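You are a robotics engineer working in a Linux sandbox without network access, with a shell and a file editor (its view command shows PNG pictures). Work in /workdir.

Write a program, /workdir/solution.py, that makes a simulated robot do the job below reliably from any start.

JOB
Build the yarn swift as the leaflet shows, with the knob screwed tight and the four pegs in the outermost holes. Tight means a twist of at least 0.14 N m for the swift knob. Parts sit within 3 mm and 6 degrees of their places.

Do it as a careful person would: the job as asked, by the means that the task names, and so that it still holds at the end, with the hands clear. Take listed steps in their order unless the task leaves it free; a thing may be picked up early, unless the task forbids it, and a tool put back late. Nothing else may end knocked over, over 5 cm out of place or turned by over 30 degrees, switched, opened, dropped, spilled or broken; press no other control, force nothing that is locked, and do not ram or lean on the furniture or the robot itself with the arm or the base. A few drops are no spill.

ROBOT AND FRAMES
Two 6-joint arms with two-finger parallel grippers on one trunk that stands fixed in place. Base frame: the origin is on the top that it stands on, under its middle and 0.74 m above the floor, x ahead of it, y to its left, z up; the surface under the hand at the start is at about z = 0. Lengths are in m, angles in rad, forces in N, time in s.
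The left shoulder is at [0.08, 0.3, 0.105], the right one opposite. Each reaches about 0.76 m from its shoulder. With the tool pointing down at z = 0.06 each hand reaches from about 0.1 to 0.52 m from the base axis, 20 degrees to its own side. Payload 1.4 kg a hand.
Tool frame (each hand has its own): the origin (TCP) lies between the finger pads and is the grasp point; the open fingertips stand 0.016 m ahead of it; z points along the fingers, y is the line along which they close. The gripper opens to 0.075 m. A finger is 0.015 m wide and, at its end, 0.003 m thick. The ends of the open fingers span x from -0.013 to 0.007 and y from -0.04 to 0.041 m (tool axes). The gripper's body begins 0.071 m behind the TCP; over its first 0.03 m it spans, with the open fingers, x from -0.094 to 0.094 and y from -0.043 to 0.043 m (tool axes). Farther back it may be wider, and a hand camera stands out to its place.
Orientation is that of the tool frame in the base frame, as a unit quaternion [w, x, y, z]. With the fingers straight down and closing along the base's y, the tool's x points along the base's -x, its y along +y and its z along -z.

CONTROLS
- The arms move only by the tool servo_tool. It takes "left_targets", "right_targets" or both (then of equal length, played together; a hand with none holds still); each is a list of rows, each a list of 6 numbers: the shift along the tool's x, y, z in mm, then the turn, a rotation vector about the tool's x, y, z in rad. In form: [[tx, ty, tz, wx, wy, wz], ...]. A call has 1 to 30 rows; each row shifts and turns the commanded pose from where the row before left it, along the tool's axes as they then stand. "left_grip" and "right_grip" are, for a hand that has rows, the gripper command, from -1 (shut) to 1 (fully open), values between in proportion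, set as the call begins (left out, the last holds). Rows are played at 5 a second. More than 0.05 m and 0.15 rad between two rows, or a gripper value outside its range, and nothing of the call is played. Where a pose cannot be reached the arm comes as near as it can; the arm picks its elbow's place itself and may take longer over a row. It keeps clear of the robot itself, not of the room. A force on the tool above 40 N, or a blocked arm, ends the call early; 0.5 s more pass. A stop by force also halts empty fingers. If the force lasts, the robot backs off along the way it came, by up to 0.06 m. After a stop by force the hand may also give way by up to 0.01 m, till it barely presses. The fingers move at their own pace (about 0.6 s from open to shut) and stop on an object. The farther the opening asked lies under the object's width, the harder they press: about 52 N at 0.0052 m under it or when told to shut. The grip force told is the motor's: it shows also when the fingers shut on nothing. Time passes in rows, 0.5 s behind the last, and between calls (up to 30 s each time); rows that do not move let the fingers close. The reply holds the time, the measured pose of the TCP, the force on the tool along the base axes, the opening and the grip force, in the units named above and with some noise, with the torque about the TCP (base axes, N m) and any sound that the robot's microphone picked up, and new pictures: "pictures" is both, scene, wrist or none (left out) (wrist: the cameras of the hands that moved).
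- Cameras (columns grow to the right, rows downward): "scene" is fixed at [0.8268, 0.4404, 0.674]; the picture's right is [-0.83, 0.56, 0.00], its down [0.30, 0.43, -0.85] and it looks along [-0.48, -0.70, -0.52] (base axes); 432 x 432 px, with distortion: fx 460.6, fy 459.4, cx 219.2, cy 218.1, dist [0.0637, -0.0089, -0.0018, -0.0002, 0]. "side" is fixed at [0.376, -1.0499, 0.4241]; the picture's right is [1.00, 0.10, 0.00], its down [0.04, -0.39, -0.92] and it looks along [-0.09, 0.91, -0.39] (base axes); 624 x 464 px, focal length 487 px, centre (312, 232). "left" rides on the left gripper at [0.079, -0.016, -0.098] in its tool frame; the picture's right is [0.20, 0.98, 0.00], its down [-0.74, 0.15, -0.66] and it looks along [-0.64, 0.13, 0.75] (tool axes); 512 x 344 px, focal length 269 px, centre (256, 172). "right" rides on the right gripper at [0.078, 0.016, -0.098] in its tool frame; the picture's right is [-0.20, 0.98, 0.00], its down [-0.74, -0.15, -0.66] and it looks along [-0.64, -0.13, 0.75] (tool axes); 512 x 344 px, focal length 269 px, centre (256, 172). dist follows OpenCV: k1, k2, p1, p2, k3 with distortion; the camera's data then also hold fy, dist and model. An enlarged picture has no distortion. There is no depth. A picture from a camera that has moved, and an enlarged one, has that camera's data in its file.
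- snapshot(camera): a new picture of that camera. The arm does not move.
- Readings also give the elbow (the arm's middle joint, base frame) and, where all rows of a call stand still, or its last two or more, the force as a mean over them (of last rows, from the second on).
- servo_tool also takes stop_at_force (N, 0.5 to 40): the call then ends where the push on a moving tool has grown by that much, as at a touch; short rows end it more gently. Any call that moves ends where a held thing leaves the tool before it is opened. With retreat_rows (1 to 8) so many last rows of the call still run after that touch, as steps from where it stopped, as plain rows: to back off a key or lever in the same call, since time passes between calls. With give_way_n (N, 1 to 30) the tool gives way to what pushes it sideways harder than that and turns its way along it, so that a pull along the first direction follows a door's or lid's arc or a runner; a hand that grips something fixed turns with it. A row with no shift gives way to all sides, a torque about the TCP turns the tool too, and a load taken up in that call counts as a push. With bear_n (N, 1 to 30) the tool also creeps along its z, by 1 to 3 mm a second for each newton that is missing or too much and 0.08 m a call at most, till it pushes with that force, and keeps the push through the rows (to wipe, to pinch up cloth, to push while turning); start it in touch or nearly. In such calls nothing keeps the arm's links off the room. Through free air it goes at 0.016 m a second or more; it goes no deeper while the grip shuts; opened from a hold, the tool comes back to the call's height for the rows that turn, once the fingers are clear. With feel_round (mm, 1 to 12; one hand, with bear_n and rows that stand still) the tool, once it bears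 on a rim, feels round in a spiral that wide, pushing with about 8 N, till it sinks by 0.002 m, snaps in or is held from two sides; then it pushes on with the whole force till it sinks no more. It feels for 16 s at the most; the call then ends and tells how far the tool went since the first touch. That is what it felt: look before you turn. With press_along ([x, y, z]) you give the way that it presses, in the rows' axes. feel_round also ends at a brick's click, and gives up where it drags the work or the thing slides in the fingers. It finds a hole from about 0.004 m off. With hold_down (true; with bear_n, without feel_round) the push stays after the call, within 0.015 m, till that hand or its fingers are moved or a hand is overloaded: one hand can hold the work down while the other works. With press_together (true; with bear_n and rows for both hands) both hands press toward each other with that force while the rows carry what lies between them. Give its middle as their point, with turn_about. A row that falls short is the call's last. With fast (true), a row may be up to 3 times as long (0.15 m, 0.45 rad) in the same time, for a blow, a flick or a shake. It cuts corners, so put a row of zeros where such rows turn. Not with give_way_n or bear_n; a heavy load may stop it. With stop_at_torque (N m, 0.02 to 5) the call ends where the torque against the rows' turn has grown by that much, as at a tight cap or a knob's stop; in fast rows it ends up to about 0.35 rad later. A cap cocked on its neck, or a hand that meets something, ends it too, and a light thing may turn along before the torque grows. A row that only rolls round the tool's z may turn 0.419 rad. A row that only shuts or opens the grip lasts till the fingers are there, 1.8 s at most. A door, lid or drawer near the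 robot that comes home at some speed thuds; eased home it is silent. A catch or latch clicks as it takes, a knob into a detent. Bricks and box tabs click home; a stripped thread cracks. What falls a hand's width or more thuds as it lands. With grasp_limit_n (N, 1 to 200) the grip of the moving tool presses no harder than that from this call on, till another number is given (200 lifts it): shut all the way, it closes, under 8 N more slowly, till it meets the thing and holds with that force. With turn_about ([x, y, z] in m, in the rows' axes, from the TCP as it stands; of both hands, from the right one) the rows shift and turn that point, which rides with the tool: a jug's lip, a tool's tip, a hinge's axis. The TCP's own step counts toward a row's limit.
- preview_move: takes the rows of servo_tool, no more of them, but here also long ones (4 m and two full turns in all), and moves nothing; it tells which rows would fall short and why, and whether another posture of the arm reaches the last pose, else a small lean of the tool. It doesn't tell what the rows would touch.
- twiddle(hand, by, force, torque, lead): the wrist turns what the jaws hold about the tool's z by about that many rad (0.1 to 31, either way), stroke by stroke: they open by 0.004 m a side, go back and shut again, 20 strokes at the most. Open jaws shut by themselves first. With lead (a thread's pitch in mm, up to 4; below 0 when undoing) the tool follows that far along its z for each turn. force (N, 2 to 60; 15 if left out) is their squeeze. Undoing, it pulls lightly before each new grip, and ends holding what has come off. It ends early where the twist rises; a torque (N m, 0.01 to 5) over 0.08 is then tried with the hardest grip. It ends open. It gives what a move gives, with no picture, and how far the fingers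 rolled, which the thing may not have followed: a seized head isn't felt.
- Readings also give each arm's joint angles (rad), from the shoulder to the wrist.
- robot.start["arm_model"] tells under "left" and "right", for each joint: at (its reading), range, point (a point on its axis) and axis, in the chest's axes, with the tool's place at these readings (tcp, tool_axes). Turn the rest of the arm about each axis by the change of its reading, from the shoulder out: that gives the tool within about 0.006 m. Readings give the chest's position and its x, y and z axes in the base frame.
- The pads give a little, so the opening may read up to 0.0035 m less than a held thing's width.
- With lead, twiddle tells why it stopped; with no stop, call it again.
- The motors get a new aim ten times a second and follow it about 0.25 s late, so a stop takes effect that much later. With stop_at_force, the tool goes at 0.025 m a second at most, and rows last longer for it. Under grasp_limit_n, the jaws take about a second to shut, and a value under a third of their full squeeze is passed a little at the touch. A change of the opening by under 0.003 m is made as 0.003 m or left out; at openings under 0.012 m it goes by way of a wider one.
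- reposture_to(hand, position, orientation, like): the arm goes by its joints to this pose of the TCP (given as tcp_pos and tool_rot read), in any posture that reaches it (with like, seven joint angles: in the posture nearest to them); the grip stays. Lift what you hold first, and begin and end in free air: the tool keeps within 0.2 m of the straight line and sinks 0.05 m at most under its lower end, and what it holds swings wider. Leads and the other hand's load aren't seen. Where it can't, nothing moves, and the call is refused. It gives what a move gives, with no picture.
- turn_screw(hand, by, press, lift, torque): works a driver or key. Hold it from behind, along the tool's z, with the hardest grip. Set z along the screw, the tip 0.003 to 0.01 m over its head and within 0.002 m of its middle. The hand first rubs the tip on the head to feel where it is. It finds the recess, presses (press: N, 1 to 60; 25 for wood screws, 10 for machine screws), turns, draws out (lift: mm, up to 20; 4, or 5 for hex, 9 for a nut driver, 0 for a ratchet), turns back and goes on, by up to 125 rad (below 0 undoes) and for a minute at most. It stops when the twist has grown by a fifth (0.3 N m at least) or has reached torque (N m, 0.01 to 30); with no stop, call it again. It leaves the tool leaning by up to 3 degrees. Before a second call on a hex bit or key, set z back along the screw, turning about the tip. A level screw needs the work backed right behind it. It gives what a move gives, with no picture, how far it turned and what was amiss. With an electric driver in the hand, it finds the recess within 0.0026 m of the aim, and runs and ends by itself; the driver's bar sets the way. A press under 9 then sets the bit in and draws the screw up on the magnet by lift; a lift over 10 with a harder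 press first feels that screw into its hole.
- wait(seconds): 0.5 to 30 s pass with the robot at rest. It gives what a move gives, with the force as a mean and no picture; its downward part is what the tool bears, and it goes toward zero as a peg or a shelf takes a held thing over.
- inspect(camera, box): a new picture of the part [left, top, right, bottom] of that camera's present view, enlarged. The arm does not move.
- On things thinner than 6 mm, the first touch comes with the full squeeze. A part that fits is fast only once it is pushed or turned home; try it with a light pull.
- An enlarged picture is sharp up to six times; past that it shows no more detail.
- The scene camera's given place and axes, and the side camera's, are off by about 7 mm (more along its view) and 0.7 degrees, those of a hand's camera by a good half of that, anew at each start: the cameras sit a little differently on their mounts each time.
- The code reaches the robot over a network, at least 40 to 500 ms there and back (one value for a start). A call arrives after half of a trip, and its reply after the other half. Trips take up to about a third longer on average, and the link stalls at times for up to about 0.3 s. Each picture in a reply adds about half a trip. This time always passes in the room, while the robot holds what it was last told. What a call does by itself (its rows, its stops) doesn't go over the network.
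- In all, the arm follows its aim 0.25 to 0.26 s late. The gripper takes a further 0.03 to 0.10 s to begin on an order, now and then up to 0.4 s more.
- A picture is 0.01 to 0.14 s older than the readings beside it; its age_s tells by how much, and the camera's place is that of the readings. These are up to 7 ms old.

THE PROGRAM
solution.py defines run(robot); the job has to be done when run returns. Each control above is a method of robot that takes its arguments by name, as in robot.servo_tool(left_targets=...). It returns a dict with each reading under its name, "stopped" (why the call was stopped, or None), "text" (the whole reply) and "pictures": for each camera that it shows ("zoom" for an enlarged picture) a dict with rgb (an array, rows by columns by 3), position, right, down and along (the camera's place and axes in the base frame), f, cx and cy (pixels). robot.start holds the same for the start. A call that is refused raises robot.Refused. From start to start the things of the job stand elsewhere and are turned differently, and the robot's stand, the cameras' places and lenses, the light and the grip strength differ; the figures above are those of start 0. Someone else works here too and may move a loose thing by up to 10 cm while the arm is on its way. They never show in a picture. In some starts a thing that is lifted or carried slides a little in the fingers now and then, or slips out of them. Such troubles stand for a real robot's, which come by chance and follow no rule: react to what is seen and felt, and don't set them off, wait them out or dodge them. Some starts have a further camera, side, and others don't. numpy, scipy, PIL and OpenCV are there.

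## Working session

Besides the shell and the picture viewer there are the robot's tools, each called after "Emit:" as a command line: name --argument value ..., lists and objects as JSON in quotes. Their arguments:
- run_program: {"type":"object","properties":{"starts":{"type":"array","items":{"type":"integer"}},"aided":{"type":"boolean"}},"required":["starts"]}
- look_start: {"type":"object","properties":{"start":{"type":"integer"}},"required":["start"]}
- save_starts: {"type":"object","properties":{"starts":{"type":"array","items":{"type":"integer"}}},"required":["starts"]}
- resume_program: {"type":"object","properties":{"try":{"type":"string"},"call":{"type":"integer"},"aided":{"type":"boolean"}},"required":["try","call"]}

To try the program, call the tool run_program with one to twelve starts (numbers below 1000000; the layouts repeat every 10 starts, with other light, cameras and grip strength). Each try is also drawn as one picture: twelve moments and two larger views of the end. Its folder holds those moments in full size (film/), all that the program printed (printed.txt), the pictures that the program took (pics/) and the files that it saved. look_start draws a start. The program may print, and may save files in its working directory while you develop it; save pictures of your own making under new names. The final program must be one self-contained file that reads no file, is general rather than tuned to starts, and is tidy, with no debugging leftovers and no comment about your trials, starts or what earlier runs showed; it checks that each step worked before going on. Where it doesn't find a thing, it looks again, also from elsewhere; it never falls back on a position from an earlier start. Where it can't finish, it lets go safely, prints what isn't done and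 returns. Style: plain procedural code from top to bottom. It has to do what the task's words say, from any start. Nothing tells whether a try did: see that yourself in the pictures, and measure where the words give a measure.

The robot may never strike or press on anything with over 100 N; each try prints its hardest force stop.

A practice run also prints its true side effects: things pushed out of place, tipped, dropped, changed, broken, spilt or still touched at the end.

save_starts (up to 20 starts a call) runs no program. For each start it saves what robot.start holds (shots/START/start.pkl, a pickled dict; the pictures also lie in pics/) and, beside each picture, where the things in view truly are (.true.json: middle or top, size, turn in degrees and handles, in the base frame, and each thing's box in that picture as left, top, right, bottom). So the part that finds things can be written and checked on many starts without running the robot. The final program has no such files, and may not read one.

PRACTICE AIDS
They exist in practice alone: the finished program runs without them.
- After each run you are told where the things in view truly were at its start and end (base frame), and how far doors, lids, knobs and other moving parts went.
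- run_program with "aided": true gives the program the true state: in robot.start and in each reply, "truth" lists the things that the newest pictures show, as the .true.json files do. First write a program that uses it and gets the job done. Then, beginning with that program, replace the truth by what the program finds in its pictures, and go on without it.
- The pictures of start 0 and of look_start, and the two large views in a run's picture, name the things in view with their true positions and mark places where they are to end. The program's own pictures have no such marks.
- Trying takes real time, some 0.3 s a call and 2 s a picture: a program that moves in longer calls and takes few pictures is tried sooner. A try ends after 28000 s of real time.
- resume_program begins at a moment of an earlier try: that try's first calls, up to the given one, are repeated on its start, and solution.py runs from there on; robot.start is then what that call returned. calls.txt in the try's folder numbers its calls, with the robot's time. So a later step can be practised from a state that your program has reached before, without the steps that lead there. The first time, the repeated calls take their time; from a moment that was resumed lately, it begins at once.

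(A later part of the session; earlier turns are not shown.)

```bash
cd /workdir && cat src/f_find.py src/g_plan.py src/h_handle.py
```

```text
# ---------------------------------------------------------------- finding the board and the parts
# Pictures are redrawn as seen from straight above, on a grid of cells in a given frame.

def from_above(image, picture, camera, frame, xs, ys, height):
    """The image's values on a level grid; not numbers where the picture does not reach."""
    points = place(inverse(camera) @ frame, np.stack([*np.meshgrid(xs, ys), np.full((len(ys), len(xs)), height)], -1))
    slope = points[..., :2] / np.maximum(points[..., 2:], 1e-3)
    spread = np.minimum(np.sum(slope ** 2, -1, keepdims=True), 2)
    k1, k2 = picture.get('dist', (0, 0))[:2]
    pixels = slope * (1 + k1 * spread + k2 * spread ** 2) * picture['f'] + [picture['cx'], picture['cy']] - 0.5
    values = sample(image.astype(np.float32), np.clip(pixels, -9, 9999))
    values[(pixels < 0).any(-1) | (pixels > image.shape[1::-1]).any(-1)] = np.nan
    return values


def stencil(length, width, yaw, cell, reach):
    """How far each cell of a square lies outside a turned rectangle, along it and across it."""
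    x, y = np.meshgrid(*[np.arange(-int(reach / cell), int(reach / cell) + 1) * cell] * 2)
    return np.abs(x * np.cos(yaw) + y * np.sin(yaw)) - length / 2, np.abs(y * np.cos(yaw) - x * np.sin(yaw)) - width / 2


def mean_over(image, mask):
    return cv2.filter2D(image, -1, (mask / mask.sum()).astype(np.float32), borderType=cv2.BORDER_CONSTANT)


def purple_of(picture):
    """The thin purple lines in a picture."""
    look = look_of(cv2.GaussianBlur(picture['rgb'], (0, 0), 0.7).astype(np.float32))
    purple = (look[..., 0] - look[..., 1] > 0.25) & (look[..., 1] < -0.08) & (look[..., 0] > -0.05)
    return purple & (look[..., 0] + look[..., 1] < 0.25)


def board_in(pictures):
    """The board's rough pose from its purple binding, or None."""
    cell, (length, width, _) = 8 * MM, SHAPES['board']['size']
    xs, ys = np.arange(-0.4, 1.0, cell), np.arange(-1.0, 1.0, cell)
    shown = np.zeros((len(ys), len(xs)), np.float32)
    for picture in pictures:
        purple = cv2.dilate(purple_of(picture).astype(np.uint8), np.ones((3, 3)))
        shown = np.fmax(shown, from_above(purple, picture, camera_pose(picture), np.eye(4), xs, ys, MAT_TOP))
    near = cv2.GaussianBlur(cv2.dilate(shown, np.ones((3, 3))), (0, 0), 1)
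    found = []
    for yaw in np.arange(0, 180, 2) * DEG:
        outside = np.maximum(*stencil(length - cell, width - cell, yaw, cell, 0.38))
        score = mean_over(near, np.abs(outside) < cell / 2) - 2 * mean_over(near, outside < -5 * cell)
        row, column = np.unravel_index(score.argmax(), score.shape)
        found.append((score.max(), xs[column], ys[row], yaw))
    score, x, y, yaw = max(found)
    return flat(x, y, 0, yaw) if score > 0.3 else None


def fit_mount(scene, pictures):
    """Where the camera sits on the hand, from the outline of the fingers against a bright background."""
    picture = {**pictures[0], 'rgb': np.sort([picture['rgb'] for picture in pictures], 0)[-2]}
    hand = {name: copy(scene[name]) for name in ('hand', 'camera', 'finger -', 'finger +')}
    given, hand['camera'].doubt = hand['camera'].pose, six(4, 4, 6, 0.45, 0.45, 0.45)
    edges = scene_edges(hand, picture, True)
    score = cv2.dilate(np.clip(edge_scores(picture, edges, 40)[0], 0, 1), np.ones((1, 5)))
    shifts = np.array(list(product(range(-10, 11), range(-10, 11), range(-16, 17, 2)))) * MM
    offsets = np.sum((project(picture, edges['point'] - shifts[:, None]) - edges['pixel']) * edges['across'], 2)
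    met = score[np.arange(len(score)), np.rint(2 * np.clip(offsets + 40, 0, 80)).astype(int)] @ edges['length']
    hand['camera'].pose = given @ flat(*shifts[met.argmax()])
    return fit(hand, picture, (8, 6, 4, 3), fingers=True)['camera'].pose


def fit_board(job, views):
    """The board's pose and the joints' bias at which the binding lies on the board's outline in all views."""
    rays = []
    for view in views:
        pixels = np.argwhere(purple_of(view.picture))[:, ::-1]
        pixels = pixels[in_frame(view.picture, pixels)]
        rays.append(rays_of(view.picture, pixels[::len(pixels) // 300 + 1]))
    rough, half = job.scene['board'].pose, SHAPES['board']['size'][:2] / 2 - 3 * MM

    def misses(values):
        board, found = rough @ flat(values[0], values[1], 0, values[2]), [values / np.repeat([0.05, 0.02], [3, 6])]
        for view, ways in zip(views, rays):
            camera = inverse(board) @ tool_at(job.arm, view.joints + values[3:]) @ job.scene['camera'].pose
            ways = ways @ camera[:3, :3].T
            reach = (camera[2, 3] - 6 * MM) / np.maximum(-ways[:, 2], 0.1)
            found.append(np.max(np.abs(camera[:2, 3] + ways[:, :2] * reach[:, None]) - half, 1) / (0.02 * reach))
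        return np.concatenate(found)

    values = np.zeros(9)
    for scale in (6, 2, 1):
        values = least_squares(misses, values, loss='cauchy', f_scale=scale, x_scale=0.01, max_nfev=15).x
    return rough @ flat(values[0], values[1], 0, values[2]), values[3:]


def covered(scene, picture):
    """The pixels that known things, the fingers and the gripper's body take up."""
    height, width = picture['rgb'].shape[:2]
    mask, frames = np.zeros((height, width), np.uint8), frames_in_camera(scene)
    for name, item in scene.items():
        for body in SHAPES[item.kind]['solids'] if item.kind not in (None, 'board') else []:
            corners = place(frames[name], body['corners'])
            outline = np.clip(project(picture, corners[corners[:, 2] > 0.01]), -9999, 9999)
            if len(outline) > 2:
                cv2.fillConvexPoly(mask, cv2.convexHull(outline.astype(np.int32)), 1)
    pixels = np.stack(np.meshgrid(np.arange(width), np.arange(height)), -1)
    return (cv2.dilate(mask, np.ones((7, 7))) > 0) | ~in_frame(picture, pixels)


def seen_from(scene, view):
    """The scene with the hand and its fingers as they were for an earlier picture."""
    return {**scene, **view.hand}


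def likeness(scene, view, stuff):
    """How much each pixel looks like that stuff, from 0 to 1; not numbers where known things hide the mat."""
    scene, picture = seen_from(scene, view), view.picture
    look = look_of(cv2.GaussianBlur(picture['rgb'], (0, 0), 0.8).astype(np.float32))
    hidden = covered(scene, picture)
    grey = ~hidden & (np.abs(look[..., :2]) < 0.2).all(-1)
    if grey.any():
        look -= np.median(look[grey], 0)
    wood = np.clip((look[..., 1] - 0.08) / 0.12, 0, 1)
    red = np.clip((look[..., 0] - 0.55 * look[..., 1] - 0.11) / 0.08, 0, 1)
    white = np.clip(0.4 + look[..., 2] / 0.6, 0, 1)
    like = red * wood if stuff == RED else white * (1 - wood) if stuff == WHITE else wood * (1 - red)
    return np.where(hidden, np.nan, like)


def candidates(scene, views, kind, attitude):
    """The likeliest poses of a part of that kind, in an attitude that is given with its height over the mat."""
    cell, form, board = 3 * MM, SHAPES[kind], scene['board'].pose
    corners = place(attitude, form['point'])
    (length, width, _), low = np.ptp(corners, axis=0), corners.min(0)
    half = SHAPES['board']['size'][:2] / 2
    xs, ys = [np.arange(-side - 0.06, side + 0.06, cell) for side in half]
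    layers = np.array([from_above(likeness(scene, view, form['stuff']), view.picture, where(seen_from(scene, view), 'camera'),
                                  board, xs, ys, MAT_TOP + low[2] + 10 * MM) for view in views])
    known = np.isfinite(layers).sum(0)
    like = np.where(known > 0, np.nansum(layers, 0) / np.maximum(known, 1), 0.4).astype(np.float32)
    like[(np.abs(ys)[:, None] > half[1] - 6 * MM) | (np.abs(xs) > half[0] - 6 * MM)] = 0.4
    yaws = np.arange(0, np.pi, 10 * MM / length) if length > 1.5 * width else [0.0]
    scores = []
    for yaw in yaws:
        along, across = stencil(length, width, yaw, cell, length / 2 + 0.025)
        outside = np.maximum(along, across) if len(yaws) > 1 else np.hypot(along + length / 2, across + width / 2) - width / 2
        inside, around = outside < -2 * MM, (outside > 4 * MM) & (outside < 16 * MM)
        ends = np.abs(along) < 16 * MM
        against = around * (1 + 3 * ends) + 100 * (kind == 'spacer') * (outside < 4 * MM - width / 2)
        scores.append(mean_over(like, inside * (1 + 3 * ends)) - mean_over(like, against))
    score, best = np.max(scores, 0), np.argmax(scores, 0)
    peaks = np.argwhere((score == cv2.dilate(score, np.ones((13, 13)))) & (score > max(0.08, 0.5 * score.max())))
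    centring = flat(-low[0] - length / 2, -low[1] - width / 2, MAT_TOP) @ attitude
    return [board @ flat(xs[column], ys[row], 0, yaws[best[row, column]]) @ centring
            for row, column in sorted(peaks, key=lambda peak: -score[tuple(peak)])[:4]]


def weigh(scene, views, name, item):
    """Fits a thing from a rough pose to the three views that show it best.

    Returns the share of its edge that they show, the length met less that missed, and the fitted things."""
    scene = {**scene, name: item}
    riders = [other for other in scene if name in chain(scene, other)]

    def in_sight(view):
        edges = scene_edges(seen_from(scene, view), view.picture, False)
        return edges['length'][np.isin(edges['name'], riders)].sum()

    best = sorted(views, key=in_sight)[-3:]
    for view in best:
        fitted = fit(seen_from(scene, view), view.picture, (12, 6, 3))
        scene.update({other: fitted[other] for other in riders})
        scene[name].expected = scene[name].pose if item.on is None else item.expected
    met = shown = 0
    for view in best:
        fitted = fit(seen_from(scene, view), view.picture, (6, 3))
        judge(fitted, view.picture)
        met, shown = met + fitted[name].met, shown + fitted[name].shown
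    return SimpleNamespace(share=met / (shown + 20), gain=2 * met - shown, things={other: scene[other] for other in riders})


def find_part(scene, views, name, kind):
    """Puts a loose part into the scene where the views show it best; returns whether they do."""
    twin = {'foot': 'cross foot', 'cross foot': 'foot', 'lower arm': 'upper arm', 'upper arm': 'lower arm'}.get(kind)
    best = 0.6
    for frame in candidates(scene, views, kind, np.eye(4)):
        found = weigh(scene, views, name, lying(kind, frame, ROUGH))
        frame = found.things[name].pose
        if found.share > best and (not twin or found.gain > weigh(scene, views, name, lying(twin, frame, ROUGH)).gain):
            best, item = found.share, lying(kind, frame)
        if best > 0.8:
            break
    if best > 0.6:
        scene[name] = item
    return best > 0.6


def find_seated(scene, views, name, item):
    """Puts a part into the scene if the views show it at that seat; returns whether they do."""
    found = weigh(scene, views, name, item)
    if found.share > 0.55:
        scene.update(found.things)
    return found.share > 0.55


def feet_turned(scene, angle):
    """The scene with the feet turned under the arms, so that these lie at that angle to them."""
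    foot, arm = scene['foot'].pose, scene['lower arm']
    turned = foot @ flat(0, 0, 0, yaw_of(arm.pose) - angle)
    return {**scene, 'foot': lying('foot', turned), 'lower arm': thing(arm.kind, inverse(turned) @ foot @ arm.pose, arm.doubt, 'foot')}


def find_swift(scene, views, swift):
    """Puts what is built so far into the scene, where it was or where the views show it better."""
    foot, arm = swift['foot'].pose, swift.get('lower arm')
    top = arm.pose if arm else np.eye(4)
    best = weigh({**scene, **swift}, views, 'foot', lying('foot', foot, ROUGH))
    if best.share < 0.7:
        for frame in candidates(scene, views, 'lower arm' if arm else 'foot', flat(0, 0, top[2, 3])):
            yaw = yaw_of(foot) + wrap(yaw_of(frame) - yaw_of(foot @ top), np.pi / 2)
            found = weigh({**scene, **swift}, views, 'foot', lying('foot', flat(*frame[:2, 3], MAT_TOP, yaw), ROUGH))
            best = max(best, found, key=lambda found: found.gain)
    if best.share < 0.5:
        raise Setback('the swift is not to be seen')
    scene.update(best.things)
    scene['foot'] = lying('foot', scene['foot'].pose)
    if arm:
        sights = [(fit(seen_from(scene, view), view.picture, (10, 5, 3)), view.picture) for view in views[1:3] + views[-3:-1]]
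        angle = max(np.arange(-45, 45, 1.5) * DEG, key=lambda angle: sum(judge(feet_turned(sight, angle), picture) for sight, picture in sights))
        scene.update(feet_turned(scene, angle))

# ---------------------------------------------------------------- planning grips and ways

BODY = np.array([(x, y, -71) for x in np.linspace(-96, 96, 17) for y in range(-88, 89, 11) if min(abs(x), abs(y)) <= 48]) * MM


def hand_points(opening):
    fingers = [place(flat(0, side * opening / 2, 0), SHAPES[name]['point'][::2]) for side, name in ((-1, 'finger -'), (1, 'finger +'))]
    return np.vstack(fingers + [BODY])


def distances(job, points, skip=()):
    """How far each point is from the arm's column and base plate and from the things in the room, up to 40 mm."""
    column = np.maximum(np.linalg.norm(points[:, :2] - job.arm.base[:2], axis=1) - 0.06, points[:, 2] - 0.13)
    plate = np.linalg.norm(np.maximum(np.abs(points - job.arm.base) - [0.036, 0.092, 0.06], 0), axis=1)
    found = np.minimum(column, plate).clip(max=40 * MM)
    if 'board' not in skip:
        found = np.minimum(found, points[:, 2] - MAT_TOP)
    for name, item in job.scene.items():
        if name in skip or name == 'board' or 'hand' in chain(job.scene, name):
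            continue
        local, form = place(inverse(where(job.scene, name)), points), SHAPES[item.kind]
        near = np.flatnonzero((np.abs(local - UP * form['size'][2] / 2) < form['size'] / 2 + 40 * MM).all(1))
        for body in form['solids']:
            found[near] = np.minimum(found[near], (local[near] @ body['normals'].T - body['offsets']).max(1))
    return found


def clearance(job, frames, points, skip=()):
    return distances(job, np.vstack([place(frame, points) for frame in frames]), skip).min()


def room_from_upper_arm(arm, joints, points):
    swing, lift = [turn(axis * angle) for axis, angle in zip(arm.axes[:2], joints - arm.at)]
    offsets = place(tool_at(arm, joints), points) - arm.points[0] - swing @ (arm.points[1] - arm.points[0])
    along = swing @ lift @ unit(arm.points[2] - arm.points[1])
    return np.linalg.norm(offsets - np.outer(np.maximum(offsets @ along, 0), along), axis=1).min(initial=1) - 0.045


def best_turn(job, kind, frame, grip, rise, opening, skip, roll=0.0):
    """Of the poses that are the same for such a part, the one where the hand has most room and reach.

    Returns its merit, the wrist's roll there, and the pose."""
    options = []
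    for yaw in np.arange(-180, 180, 15 if kind in ROUND else 180) * DEG:
        tool = frame @ flat(0, 0, 0, yaw) @ grip
        low = joints_for(job.arm, tool)
        if joint_room(job, low) < 0.03:
            continue
        reach = min(joint_room(job, low), joint_room(job, joints_for(job.arm, raised(tool, rise), low)))
        room = clearance(job, [tool, raised(tool, rise)], hand_points(opening), skip)
        merit = min(reach / 0.15, room / (10 * MM), 1)
        options.append((merit - (0.05 if kind in ROUND else 0.3) * abs(low[5] - roll), merit, low[5], yaw))
    _, merit, roll, yaw = max(options, default=(0, -9, 0, 0))
    return merit, roll, frame @ flat(0, 0, 0, yaw)


def rise_from(job, joints, height):
    """The way straight up to that height of the tool, as far as the arm reaches."""
    start = tool_at(job.arm, joints)
    path = line(job, joints, raised(start, height - start[2, 3]), 10 * MM) if height > start[2, 3] else []
    return [joints] + [step for step in path if joint_room(job, step) > 0.03]


def plan_way(job, goal):
    """The lowest way up, across and down to a pose on which the hand and its load keep clear of everything."""
    first, last = job.joints + job.bias, joints_for(job.arm, goal)
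    load = place(job.scene[job.held].pose, SHAPES[job.scene[job.held].kind]['point'][::2]) if job.held else np.zeros((0, 3))
    points = np.vstack([hand_points(job.width), load])
    if joint_room(job, last) < 0:
        raise Setback('a pose is out of reach')
    best = (-1, None)
    for height in np.arange(min(job.scene['hand'].pose[2, 3], goal[2, 3]), 0.21, 15 * MM):
        up, down = rise_from(job, first, height), rise_from(job, last, height)
        middle = tool_at(job.arm, (up[-1] + down[-1]) / 2)
        ways = [sweep(job, up[-1], down[-1])]
        for radius in (0.26, 0.19, 0.32):
            over = job.arm.base + unit((middle[:3, 3] - job.arm.base) * [1, 1, 0]) * radius + UP * height
            via = joints_for(job.arm, pose(middle[:3, :3], over), up[-1])
            if joint_room(job, via) > 0.03:
                ways.append(sweep(job, up[-1], via) + sweep(job, via, down[-1]))
        for way in ways:
            room = clearance(job, [tool_at(job.arm, joints) for joints in [up[-1]] + way], points)
            room = min(room, *[room_from_upper_arm(job.arm, joints, load) for joints in way])
            if room > best[0]:
                best = (room, up[1:] + way + down[-2::-1])
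            if room > 13 * MM:
                return best[1]
    if best[0] < 3 * MM:
        raise Setback('there is no clear way')
    return best[1]


def cross_points(half_length, half_width, height):
    side = np.array([(x, y, height) for x in np.linspace(-half_length, half_length, 31) for y in (-half_width, half_width)])
    return np.vstack([side, side[:, [1, 0, 2]]])


def plan_site(job):
    """The foot's nearest pose at which the whole swift has room on the mat and all its holes can be reached."""
    foot, board = job.scene['foot'].pose, inverse(job.scene['board'].pose)
    shifts = np.array(list(product(np.arange(-0.12, 0.121, 0.015), np.arange(-0.12, 0.121, 0.015), np.arange(-90, 90, 5) * DEG)))
    sites = np.array([foot @ flat(x, y, 0, yaw) for x, y, yaw in shifts])

    def spread(points):
        return np.einsum('nij,pj->npi', sites[:, :3, :3], points) + sites[:, None, :3, 3]

    def room(points, skip):
        return distances(job, spread(points).reshape(-1, 3), ['foot', 'board'] + skip).reshape(len(sites), -1).min(1)

    margin = (SHAPES['board']['size'][:2] / 2 - np.abs(place(board, spread(cross_points(0.11, 0.018, 0)))[..., :2])).min((1, 2))
    radii = np.linalg.norm((spread(cross_points(0.18, 0, 0)[[0, 61, 62, 123]]) - job.arm.base)[..., :2], axis=2)
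    reach = np.minimum(radii.min(1) - 0.115, 0.38 - radii.max(1))
    keep = (margin > 0) & (reach > 0)
    if not keep.any():
        raise Setback('there is no room for the swift')
    sites, shifts, margin, reach = sites[keep], shifts[keep], margin[keep], reach[keep]
    feet = np.minimum(room(cross_points(0.11, 0.018, 0.01), ['cross foot']), room(cross_points(0.11, 0.018, 0.01)[:62], []))
    arms = room(cross_points(0.2, 0.015, 0.01), ['cross foot', 'spacer', 'lower arm'])
    merit = np.min([margin / 0.01, reach / 0.02, feet / 0.02, arms / 0.015], 0).clip(max=1)
    best = np.argmax(merit - 2 * np.linalg.norm(shifts[:, :2], axis=1) - 0.1 * np.abs(shifts[:, 2]) - 0.1 * shifts.round(6).any(1))
    if merit[best] < 0.2:
        raise Setback('there is no room for the swift')
    return sites[best]


# ---------------------------------------------------------------- looking, taking and placing

HOVER = 2.3 * MM


def view_now(job):
    hand = {name: copy(job.scene[name]) for name in ('hand', 'finger -', 'finger +')}
    return SimpleNamespace(picture=job.reply['pictures'][job.hand], joints=job.joints, hand=hand)


def settle_scene(scene):
    for item in scene.values():
        if item.on is None:
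            item.expected = item.pose


def look(job, *names, closely=False):
    """Takes a picture and fits the scene to it; the named things have to be where the scene has them."""
    servo(job, [STILL], pictures='wrist')
    job.scene = follow_picture(job.scene, job.reply['pictures'][job.hand], job.held)
    job.bias = joints_for(job.arm, job.scene['hand'].pose, job.joints + job.bias) - job.joints
    settle_scene(job.scene)
    if job.held and job.width < SHAPES[job.scene[job.held].kind]['size'][1] - 7 * MM:
        raise Setback(f'the {job.held} is not in the fingers')
    for name in filter(None, names):
        item = job.scene[name]
        if item.met < 0.35 * item.shown - 20 or closely and item.seen > 15 and item.support < 0.25:
            raise Setback(f'the {name} is not where it was')


def travel(job, goal, **options):
    """Goes to a far pose, where the bias of the present posture no longer holds."""
    job.bias = job.usual_bias
    note(job, job.reply)
    follow(job, plan_way(job, goal), **options)


def error_to(job, goal, point):
    """How a point of the tool has to shift, and the tool to turn, to be as at the goal."""
    frame = job.scene['hand'].pose
    return np.r_[place(goal, point) - place(frame, point), turn_vector(goal[:3, :3] @ frame[:3, :3].T)]


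def creep(job, goal, tolerance):
    """Goes to a near pose and corrects by the readings till it is within the tolerances."""
    go_straight(job, goal)
    for _ in range(4):
        error = error_to(job, goal, np.zeros(3)) / tolerance
        if np.abs(error).max() < 1:
            return
        adjust(job, error, slopes_at(job, np.zeros(3)) / tolerance[:, None])


def grips(kind):
    """Tool poses on a part that leave its joint free; a leaning tool reaches farther."""
    along, height, leans = {'foot': (0.032, 0.020, (0, 10)), 'cross foot': (0.032, 0.020, (0, 10)),
                            'lower arm': (0.032, 0.019, (0, 10)), 'upper arm': (0.030, 0.019, (0, 10)),
                            'spacer': (0, 0.0185, (0,)), 'knob': (0, 0.0225, (0,)), 'peg': (0, 0.055, (20, 10))}[kind]
    return [pose(turn([0, -lean * DEG, 0]) @ DOWN, [along, 0, height]) for lean in leans]


def reach_round(job, name, grip, depth):
    """Brings the open fingers round a part, into which they reach by that depth."""
    set_fingers(job, SHAPES[job.scene[name].kind]['size'][1] + 20 * MM, grasp_limit_n=200)
    travel(job, raised(where(job.scene, name) @ grip, depth + 18 * MM))
    look(job, name, closely=True)
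    creep(job, raised(where(job.scene, name) @ grip, depth + 3 * MM), six(2, 2, 3, 1, 1, 1))
    look(job, name, closely=True)
    creep(job, where(job.scene, name) @ grip, six(1, 1, 1.3, 0.7, 0.7, 0.7))


def pick(job, name, goal):
    """Takes a part, in a grip that also suits its goal, and lifts it a little."""
    kind = job.scene[name].kind
    width, options = SHAPES[kind]['size'][1], []
    for grip in grips(kind):
        placing, roll, _ = best_turn(job, kind, goal, grip, 30 * MM, width + 12 * MM, ['board', name])
        taking, _, frame = best_turn(job, kind, where(job.scene, name), grip, 30 * MM, width + 20 * MM, ['board', name], roll)
        options.append((min(taking, placing, 0.7), frame, grip))
    merit, frame, grip = max(options, key=lambda option: option[0])
    if merit < -0.1:
        raise Setback(f'the {name} cannot be reached')
    job.scene[name] = lying(kind, frame)
    reach_round(job, name, grip, {'peg': 45, 'spacer': 9}.get(kind, 16) * MM)
    set_fingers(job, 0)
    look(job, name)
    job.held, job.origin = name, where(job.scene, name)
    job.scene[name] = thing(kind, inverse(job.scene['hand'].pose) @ job.origin, GRIPPED, 'hand')
    go_straight(job, raised(job.scene['hand'].pose, (28 if kind == 'peg' else 22) * MM))
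    look(job, name)


def miss_of(job, base, seat):
    """How far the held part is from a seat on its base, along the seat's axes."""
    return step_between(where(job.scene, base) @ seat, where(job.scene, job.held))


def hand_over(job, base, seat, height):
    return raised(where(job.scene, base) @ seat, height) @ inverse(job.scene[job.held].pose)


def carry_to(job, base, seat, height, roll=None):
    """Brings the held part above its seat; returns the seat, turned as suits the hand."""
    item = job.scene[job.held]
    merit, _, frame = best_turn(job, item.kind, where(job.scene, base) @ seat, inverse(item.pose), height,
                                job.width + 12 * MM, ['board'], roll or job.joints[5])
    if merit < -0.5:
        raise Setback(f'the place for the {job.held} cannot be reached')
    seat = inverse(where(job.scene, base)) @ frame
    travel(job, hand_over(job, base, seat, height))
    look(job, base, job.held, closely=True)
    return seat


def aside(seat, width, tries):
    """A seat shifted sideways, each time in another direction."""
    return seat @ flat(width * np.cos(2.4 * tries), width * np.sin(2.4 * tries), 0)


def dip_into(job, base, seat, mouth, entry, tries):
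    """Aims the held part at the mouth of a fit, which is so high above the seat and so high on the part, and dips it.

    After failed tries the aim spirals outward. Returns how far the part is then from the mouth."""
    room = 2 if job.scene[job.held].kind == 'peg' else 1
    aim = aside(seat, room * 0.35 * MM * np.sqrt(max(tries - 1, 0)), tries)
    for step in range(16):
        point = place(job.scene[job.held].pose, UP * entry)
        error, slopes = error_to(job, hand_over(job, base, aim, mouth), point), slopes_at(job, point)
        weights = np.eye(6)
        weights[:2, 2] = -slopes[:2, SHOULDER] / slopes[2, SHOULDER]
        weights /= six(0.55 * room, 0.55 * room, 2, 1.3 * room, 1.3 * room, 1.2 * room)[:, None]
        miss = weights @ error + [0, 0, HOVER * weights[2, 2], 0, 0, 0]
        if max(np.linalg.norm(miss[:2]), *np.abs(miss[2:])) < max(1, step / 7):
            dip(job, 3.5 * MM - error[2], point)
            look(job, base, job.held)
            return -error_to(job, hand_over(job, base, aim, mouth), place(job.scene[job.held].pose, UP * entry))[:3]
        adjust(job, miss, weights @ slopes)
        look(job, base, job.held)
    raise Setback(f'the {job.held} cannot be aimed')


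def push_in(job, base, seat, mouth, entry):
    """Brings the held part into the mouth of a fit."""
    go_straight(job, hand_over(job, base, seat, mouth + HOVER + MM))
    look(job, base, job.held)
    for tries in range(16):
        miss = dip_into(job, base, seat, mouth, entry, tries)
        if miss[2] < -1.8 * MM and np.linalg.norm(miss[:2]) < 3.5 * MM:
            return
    raise Setback(f'the {job.held} does not go in')


def lower(job, base, seat, enough):
    """Lowers the held part along its fit by steps too short to twist it in the fingers; eases it where it sticks.

    From the height that is enough, it slides home by its own weight."""
    stuck, tries = False, 0
    for _ in range(40):
        miss = miss_of(job, base, seat)
        if miss[2] < 2 * MM or stuck and miss[2] < enough:
            return
        straight = np.linalg.norm(miss[:2]) < 1.8 * MM and np.abs(miss[3:]).max() < 1.3 * DEG
        drop = -1.5 * MM if stuck else min(7.5 * MM, miss[2] + 0.5 * MM) if straight else 1 * MM
        go_straight(job, hand_over(job, base, aside(seat, 1.2 * MM * (tries > 1), tries), miss[2] - drop), 2 * MM, free=False)
        look(job, base, job.held)
        sunk = miss[2] - miss_of(job, base, seat)[2]
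        stuck = not stuck and sunk < 0.4 * drop and (straight or miss[2] < enough)
        tries = 0 if sunk > 3 * MM else tries + stuck
    raise Setback(f'the {job.held} does not go down')


def open_and_rise(job):
    set_fingers(job, job.width + 14 * MM)
    follow(job, rise_from(job, job.joints + job.bias, job.scene['hand'].pose[2, 3] + 25 * MM))


def let_go(job, base, seat, doubt):
    name, job.held = job.held, None
    job.scene[name] = thing(job.scene[name].kind, seat, doubt, base)
    open_and_rise(job)
    look(job, name)
```

```bash
cd /workdir && cat src/z_run.py; cat dev/wrap.py
```

```text
# ---------------------------------------------------------------- the job

# What goes onto the bolt, in order: on what it rests, its seat there, the height of its half-lap, and its play.
STACK = {'cross foot': ('foot', flat(0, 0, 0, np.pi / 2), 20 * MM, six(0.4, 0.4, 1, 0.3, 0.3, 1)),
         'spacer': ('foot', flat(0, 0, 20 * MM), 0, six(0.4, 0.4, 1, 0.3, 0.3, 0)),
         'lower arm': ('foot', flat(0, 0, 32 * MM), 0, six(0.4, 0.4, 1, 0.3, 0.3, 4)),
         'upper arm': ('lower arm', flat(0, 0, 0, np.pi / 2), 18 * MM, six(0.4, 0.4, 1, 0.3, 0.3, 1))}
ARMS = ('lower arm', 'upper arm')
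KNOB_SEAT = flat(0, 0, 50 * MM)
KNOB_GRIP = pose(DOWN, [0, 0, 24 * MM])
ON_THREAD = six(0.3, 0.3, 1, 0.3, 0.3, 0)
PEGS = ('peg 1', 'peg 2', 'peg 3', 'peg 4')
OUTER_HOLES = [(arm, flat(x * MM, 0, 2 * MM)) for arm in ARMS for x in (-180, 180)]
RACK_HOLES = [('rack', flat(x * MM, 0, 2 * MM)) for x in (-82.5, -27.5, 27.5, 82.5)]
IN_HOLE = six(0.4, 0.4, 3, 1, 1, 0)
STROKE = 3.3
HAND = ('hand', 'camera', 'finger -', 'finger +')


def begin(robot):
    start = robot.start
    board = board_in(start['pictures'].values())
    hand = 'right' if board[1, 3] < 0 else 'left'
    mount = inverse(read_pose(start, hand)) @ camera_pose(start['pictures'][hand])
    scene = {'hand': thing(None, np.eye(4), READ), 'camera': thing(None, mount, FIXED, 'hand'),
             'finger -': thing('finger -', np.eye(4), FIXED, 'hand'), 'finger +': thing('finger +', np.eye(4), FIXED, 'hand'),
             'board': thing('board', board, FIXED)}
    job = SimpleNamespace(robot=robot, hand=hand, arm=arm_of(start, hand), scene=scene, held=None, tight=False,
                          joints=np.array(start[hand + '_joint angles'])[JOINTS], bias=np.zeros(6), sag=np.zeros(6), play=PLAY)
    note(job, start)
    job.command, job.usual_bias = job.joints, job.bias
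    return job


def fitted(job, name):
    """Whether the part has been built into the swift."""
    return name in job.scene and 'foot' in chain(job.scene, name)[1:]


def above(job, azimuth, radius):
    """A pose from which the camera overlooks the board, with the fingers higher than the pegs."""
    return pose(np.eye(3), job.arm.base) @ flat(0, 0, 0.168, azimuth) @ pose(turn([0, -5 * DEG, 0]) @ DOWN, [radius, 0, 0])


def look_around(job):
    """Pictures of the whole board from above, by which the camera's mount, the board and the bias are set."""
    ends = sorted(bearing(job.arm, end) for end in place(job.scene['board'].pose, [[-0.28, 0, 0], [0.28, 0, 0]]))
    azimuths = np.linspace(*ends, 4)
    follow(job, rise_from(job, job.joints + job.bias, 0.16), opening=OPEN)
    views = []
    for azimuth, radius in [(a, 0.28) for a in azimuths] + [(a, 0.15) for a in azimuths[::-1]]:
        travel(job, above(job, azimuth, radius))
        servo(job, [STILL], pictures='wrist')
        views.append(view_now(job))
    job.scene['camera'].pose = fit_mount(job.scene, [view.picture for view in views])
    board, job.usual_bias = fit_board(job, views)
    shift = board @ inverse(job.scene['board'].pose)
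    for item in job.scene.values():
        if item.on is None:
            item.pose = item.expected = shift @ item.pose
    for view in views:
        view.hand['hand'] = thing(None, tool_at(job.arm, view.joints + job.usual_bias), READ)
    return views


def survey(job):
    """Looks the board over and finds anew what is built, every loose part and every peg."""
    views = look_around(job)
    scene = {name: job.scene[name] for name in (*HAND, 'board')}
    if fitted(job, 'cross foot'):
        find_swift(scene, views, {name: job.scene[name] for name in ('foot', *STACK, 'knob') if name == 'foot' or fitted(job, name)})
    for name in ('lower arm', 'upper arm', 'foot', 'cross foot', 'rack', 'knob', 'spacer'):
        if name not in scene:
            find_part(scene, views, name, name)
    for name, (base, seat, _, doubt) in STACK.items():
        if name not in scene and base in scene:
            find_seated(scene, views, name, thing(name, seat, doubt, base))
    names = list(PEGS)
    for base, seat in OUTER_HOLES * fitted(job, 'upper arm') + RACK_HOLES:
        if names and base in scene and find_seated(scene, views, names[0], thing('peg', seat, IN_HOLE, base)):
            names.pop(0)
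    for view in views + views:
        scene = fit(seen_from(scene, view), view.picture, (10, 5, 3))
        settle_scene(scene)
    job.scene = scene
    job.bias = joints_for(job.arm, scene['hand'].pose, job.joints + job.usual_bias) - job.joints


def on_mat(frame):
    return flat(*frame[:2, 3], MAT_TOP, yaw_of(frame))


def set_down(job, site):
    """Puts the held part on the mat."""
    seat = carry_to(job, None, site, 15 * MM)
    creep(job, hand_over(job, None, seat, 4 * MM), six(2, 2, 2, 1, 1, 1))
    go_straight(job, hand_over(job, None, seat, -0.5 * MM), 3 * MM, free=False)
    look(job, job.held)
    let_go(job, None, on_mat(where(job.scene, job.held)), LYING)


def set_foot(job):
    site = plan_site(job)
    if np.abs(step_between(site, job.scene['foot'].pose)).max() > 1e-6:
        pick(job, 'foot', site)
        set_down(job, site)


def thread_on(job, name, base, seat, lap, doubt):
    """Puts a part over the bolt and down to its seat, through a half-lap of that height if it has one."""
    pick(job, name, where(job.scene, base) @ seat)
    top = BOLT_TOP + MAT_TOP - (where(job.scene, base) @ seat)[2, 3]
    seat = carry_to(job, base, seat, top + 12 * MM)
    entry = lap / 2 + 0.2 * MM if lap else 0
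    push_in(job, base, seat, top - entry, entry)
    job.origin = None
    lower(job, base, seat, 3.5 * MM)
    let_go(job, base, seat, doubt)


def comes_along(job):
    """Whether the swift rises with the hand in a light pull; it is set down again."""
    standing = job.scene['foot']
    job.scene['foot'] = foot = thing('foot', inverse(job.scene['hand'].pose) @ standing.pose, six(3, 3, 3, 2, 2, 2), 'hand')
    dip(job, -7 * MM)
    look(job)
    shift = place(job.scene['foot'].pose, UP * BOLT_TOP) - place(foot.pose, UP * BOLT_TOP)
    if np.linalg.norm(shift) > 3 * MM or min(job.scene[arm].support for arm in ARMS) < 0.4:
        job.scene['foot'] = standing
        return False
    dip(job, 5 * MM)
    look(job)
    job.scene['foot'] = thing('foot', on_mat(where(job.scene, 'foot')), LYING)
    return True


def start_knob(job):
    """Sets the knob on the bolt and turns it till the thread has caught."""
    pick(job, 'knob', where(job.scene, 'foot') @ KNOB_SEAT)
    for tries in range(8):
        seat = carry_to(job, 'foot', KNOB_SEAT, 24 * MM, -1.5)
        go_straight(job, hand_over(job, 'foot', seat, 11 * MM + HOVER + MM))
        look(job, 'foot', 'knob')
        dip_into(job, 'foot', seat, 11 * MM, 0, 3 * tries)
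        start = raised(job.scene['hand'].pose, -2 * MM)
        follow(job, swivel(job, start, where(job.scene, 'foot')[:3, 3], -STROKE, 0.7 * MM), free=False)
        look(job, 'foot')
        if comes_along(job):
            job.scene['knob'], job.held = thing('knob', raised(KNOB_SEAT, 8 * MM), ON_THREAD, 'foot'), None
            return
    raise Setback('the knob does not catch')


def round_knob(job):
    """The grip on the knob with the hand turned as it is."""
    return flat(*where(job.scene, 'knob')[:3, 3], yaw_of(job.scene['hand'].pose) - np.pi) @ KNOB_GRIP


def regrip_knob(job, force):
    """Opens the fingers, turns the hand back and grips the knob anew."""
    play(job, [job.joints + job.sag])
    set_fingers(job, 44 * MM)
    start = round_knob(job)
    follow(job, swivel(job, start, start[:3, 3], STROKE * (1.4 + job.joints[5]) / 3))
    tolerance = six(1, 1, 1.5, 1, 1, 10)
    for _ in range(5):
        look(job, 'foot', 'knob')
        error = error_to(job, round_knob(job), UP * 10 * MM) / tolerance
        if np.abs(error).max() < 1:
            break
        adjust(job, error, slopes_at(job, UP * 10 * MM) / tolerance[:, None])
    set_fingers(job, 0, grasp_limit_n=force)


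def screw_knob(job):
    """Runs the knob down till it resists and then tightens it, bearing on it so that the swift does not turn along."""
    friction = [0.1]
    for _ in range(24):
        regrip_knob(job, 15)
        knob, start = job.scene['knob'], raised(job.scene['hand'].pose, -8 * MM)
        try:
            follow(job, swivel(job, start, where(job.scene, 'knob')[:3, 3], -STROKE, 0.7 * MM), free=False, stop_at_torque=0.15)
        except Setback:
            if knob.pose[2, 3] < KNOB_SEAT[2, 3] + 3 * MM:
                break
        else:
            friction.append(job.reply[job.hand + '_torque'][2])
            knob.pose = knob.expected = raised(knob.pose, -0.7 * MM)
    else:
        raise Setback('the knob does not run down')
    regrip_knob(job, 200)
    way = swivel(job, raised(job.scene['hand'].pose, -10 * MM), where(job.scene, 'knob')[:3, 3], -0.87)
    offset = job.command - way[0]
    for joints in way[1:]:
        play(job, [joints + offset] * 2)
        job.tight = job.reply[job.hand + '_torque'][2] > np.median(friction) + 0.28
        if job.tight:
            break
    play(job, [job.joints + job.sag] * 2)
    open_and_rise(job)
    look(job, 'foot', 'knob')
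    if not job.tight:
        raise Setback('the knob is not tight')


def arms_askew(job):
    """The angle of the arms to the feet."""
    return np.mean([wrap(yaw_of(inverse(job.scene['foot'].pose) @ where(job.scene, name)) - turned, np.pi)
                    for name, turned in zip(ARMS, (0, np.pi / 2))])


def align_arms(job):
    """Turns the arms back over the feet."""
    options = []
    for name in ARMS:
        grip = pose(DOWN, [0.06, 0, 0.02])
        merit, _, frame = best_turn(job, name, where(job.scene, name), grip, 30 * MM, 50 * MM, ['board', name])
        options.append((merit, name, inverse(where(job.scene, name)) @ frame @ grip))
    _, name, grip = max(options, key=lambda option: option[0])
    reach_round(job, name, grip, 14 * MM)
    set_fingers(job, 0, grasp_limit_n=15)
    arm, angle = job.scene['lower arm'], arms_askew(job)
    follow(job, swivel(job, job.scene['hand'].pose, where(job.scene, 'foot')[:3, 3], -angle))
    arm.pose = arm.expected = arm.pose @ flat(0, 0, 0, -angle)
    open_and_rise(job)
    look(job, 'foot')


def set_peg(job, base, seat):
    """Sticks the held peg into a hole."""
    seat = carry_to(job, base, seat, 30 * MM)
    push_in(job, base, seat, 16 * MM, 0)
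    lower(job, base, seat, 9 * MM)
    let_go(job, base, seat, IN_HOLE)


def free_holes(job):
    """The outermost holes that have no peg, those farthest from the rack first."""
    filled = [job.scene[name] for name in PEGS if fitted(job, name)]
    holes = [(arm, seat) for arm, seat in OUTER_HOLES if not any(peg.on == arm and peg.pose[0, 3] * seat[0, 3] > 0 for peg in filled)]
    return sorted(holes, key=lambda hole: -np.linalg.norm((where(job.scene, hole[0]) @ hole[1] - job.scene['rack'].pose)[:3, 3]))


def undone(job):
    """What is still to do."""
    steps = [f'the {name} is not on the swift' for name in (*STACK, 'knob', *PEGS) if not fitted(job, name)]
    if not job.tight:
        steps.append('the knob is not tight')
    if fitted(job, 'upper arm') and abs(arms_askew(job)) > 2.5 * DEG:
        steps.append('the arms are not over the feet')
    return steps


def build(job):
    """Does the leaflet's steps that are left."""
    for name in ('foot', *STACK, 'knob', 'rack'):
        if name not in job.scene:
            raise Setback(f'the {name} is not to be seen')
    if not fitted(job, 'cross foot'):
        set_foot(job)
    for name, fit_on_bolt in STACK.items():
        if not fitted(job, name):
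            thread_on(job, name, *fit_on_bolt)
    if not fitted(job, 'knob'):
        start_knob(job)
    elif not job.tight:
        frame = best_turn(job, 'knob', where(job.scene, 'knob'), KNOB_GRIP, 30 * MM, 52 * MM, ['board', 'knob'])[2]
        reach_round(job, 'knob', inverse(where(job.scene, 'knob')) @ frame @ KNOB_GRIP, 15 * MM)
    if not job.tight:
        screw_knob(job)
    if 'the arms are not over the feet' in undone(job):
        align_arms(job)
    for base, seat in free_holes(job):
        loose = [name for name in PEGS if name in job.scene and not fitted(job, name)]
        if not loose:
            raise Setback('a peg is not to be seen')
        name = min(loose, key=lambda name: np.linalg.norm(where(job.scene, name)[:3, 3] - job.arm.base))
        pick(job, name, where(job.scene, base) @ seat)
        set_peg(job, base, seat)


def free_hand(job):
    """Gets the fingers empty after a setback: what they still hold is put back, or left in its fit."""
    if job.held and job.origin is not None and job.width > SHAPES[job.scene[job.held].kind]['size'][1] - 7 * MM:
        try:
            if job.scene[job.held].kind == 'peg':
                set_peg(job, 'rack', inverse(job.scene['rack'].pose) @ job.origin)
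            else:
                set_down(job, on_mat(job.origin))
        except Setback as setback:
            print(setback)
    if job.held:
        del job.scene[job.held]
    job.held = None
    set_fingers(job, min(job.width + 14 * MM, OPEN))


def run(robot):
    job = begin(robot)
    for _ in range(10):
        try:
            survey(job)
            if not undone(job):
                print('the swift is built')
                return
            build(job)
        except Setback as setback:
            print(setback)
            free_hand(job)
    print('not done:', '; '.join(undone(job)))


# ---- development logging
import pickle as _pk, traceback as _tb, sys as _sys, time as _time
_LOG = []; _TXT = []; _N = [0]
np.set_printoptions(precision=2, suppress=True, linewidth=220)
def _say(*a): _TXT.append(' '.join(str(x) for x in a))
def _stack():
    f = _sys._getframe(2); out = []
    while f and f.f_code.co_name != '_real_run' and len(out) < 9:
        n = f.f_code.co_name
        if n not in ('run', 'wrapped', '<module>'): out.append(n)
        if n == 'run': break
        f = f.f_back
    return '<'.join(out[:3])
_look = look
def look(job, *a, **k):
    before = job.scene['hand'].pose
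    try: return _look(job, *a, **k)
    finally:
        r = job.reply; sc = {n: copy(i) for n, i in job.scene.items()}
        f = _sys._getframe(1).f_locals
        m = miss_of(job, f['base'], f['seat']) / six(1,1,1,1,1,1) if job.held and 'seat' in f and 'base' in f else ''
        if isinstance(m, str) and 'grip' in f and 'name' in f and f['name'] in sc: m = 'g' + str(step_between(where(sc, f['name']) @ f['grip'], sc['hand'].pose) / six(1,1,1,1,1,1))
        _LOG.append(dict(picture=r['pictures'].get(job.hand), scene=sc, truth=r.get('truth'), tag=_stack(), call=_N[0], held=job.held, bias=job.bias, joints=job.joints, command=job.command, sag=job.sag.copy(), extra={k: copy(v) for k, v in vars(job).items() if k not in ('robot', 'arm', 'scene', 'reply', 'views')}))
        low = {n: (round(i.seen), round(float(i.support), 2)) for n, i in sc.items() if i.kind and i.seen > 10 and i.support < 0.6}
        _say(f'#{len(_LOG)-1} c{_N[0]} {_stack()} [{job.held}] w{job.width*1000:.1f} F{np.array(r[job.hand+"_ft_force"]).round(0)}', m, f"try{f['tries']}" if 'tries' in f else '', low or '')
_print = print
def print(*a): _say('PRINT', *a); _print(*a)
_SURV = []
_look_around = look_around
def look_around(job):
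    v = _look_around(job); _SURV.append(dict(views=v, scene={n: copy(i) for n, i in job.scene.items()}, call=_N[0], truth=job.reply.get('truth'))); _say('SURVEY c', _N[0], 'bias', (job.usual_bias*1000).round()); return v
_weigh = weigh
def weigh(scene, views, name, item):
    out = _weigh(scene, views, name, item); _say(f'      weigh {name} as {item.kind}: {out.share*100:.0f}% {out.gain:.0f} at', (out.things[name].pose[:3, 3] * 1000).round(), round(yaw_of(out.things[name].pose)/DEG,1)); return out
_survey = survey
def survey(job):
    t = _time.process_time(); _survey(job); _say('SURVEYED', f'{_time.process_time() - t:.0f}s', [(n, i.on) for n, i in job.scene.items() if n not in HAND], 'askew', arms_askew(job) / DEG if fitted(job, 'upper arm') else '')
_MOVES = []
_follow = follow
def follow(job, path, free=True, **options):
    before = job.joints + job.bias; c0 = job.command; j0 = job.joints
    _follow(job, path, free, **options)
    _MOVES.append(dict(path=np.array([before] + list(path)), free=free, c0=c0, j0=j0, command=job.command, joints=job.joints, bias=job.bias, held=job.held, tag=_stack(), call=_N[0]))
class _R:
    def __init__(s, r): s.r = r; s.start = r.start; s.Refused = r.Refused; s.calls = []
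    def __getattr__(s, n):
        def call(**k):
            out = getattr(s.r, n)(**k); _N[0] += 1
            s.calls.append((n, k, {a: b for a, b in out.items() if a not in ('pictures',)}))
            if 'screw_knob' in _stack() and 'regrip' not in _stack() and 'look' not in _stack(): _say('   torque', out['right_torque'][2], out['right_ft_force'][2])
            if out.get('stopped'): _say('   STOP', n, out['stopped'])
            extra = [l for l in out['text'].split('\n') if l.strip() and not l.startswith(('left', 'right', 'chest', 'clock', 'stops so', 'stopped in')) and 'picture' not in l]
            if extra: _say('   TEXT', n, extra)
            return out
        return call
_real_run = run
def run(robot):
    r = _R(robot)
    try: _real_run(r)
    except Exception: _say(_tb.format_exc()); print(_tb.format_exc().strip().split("\n")[-1])
    _pk.dump((robot.start, _LOG, r.calls), open('log.pkl', 'wb')); _pk.dump(_SURV, open('surv.pkl', 'wb')); _pk.dump(_MOVES, open('moves.pkl', 'wb')); open('log.txt', 'w').write('\n'.join(_TXT) + '\n')
```

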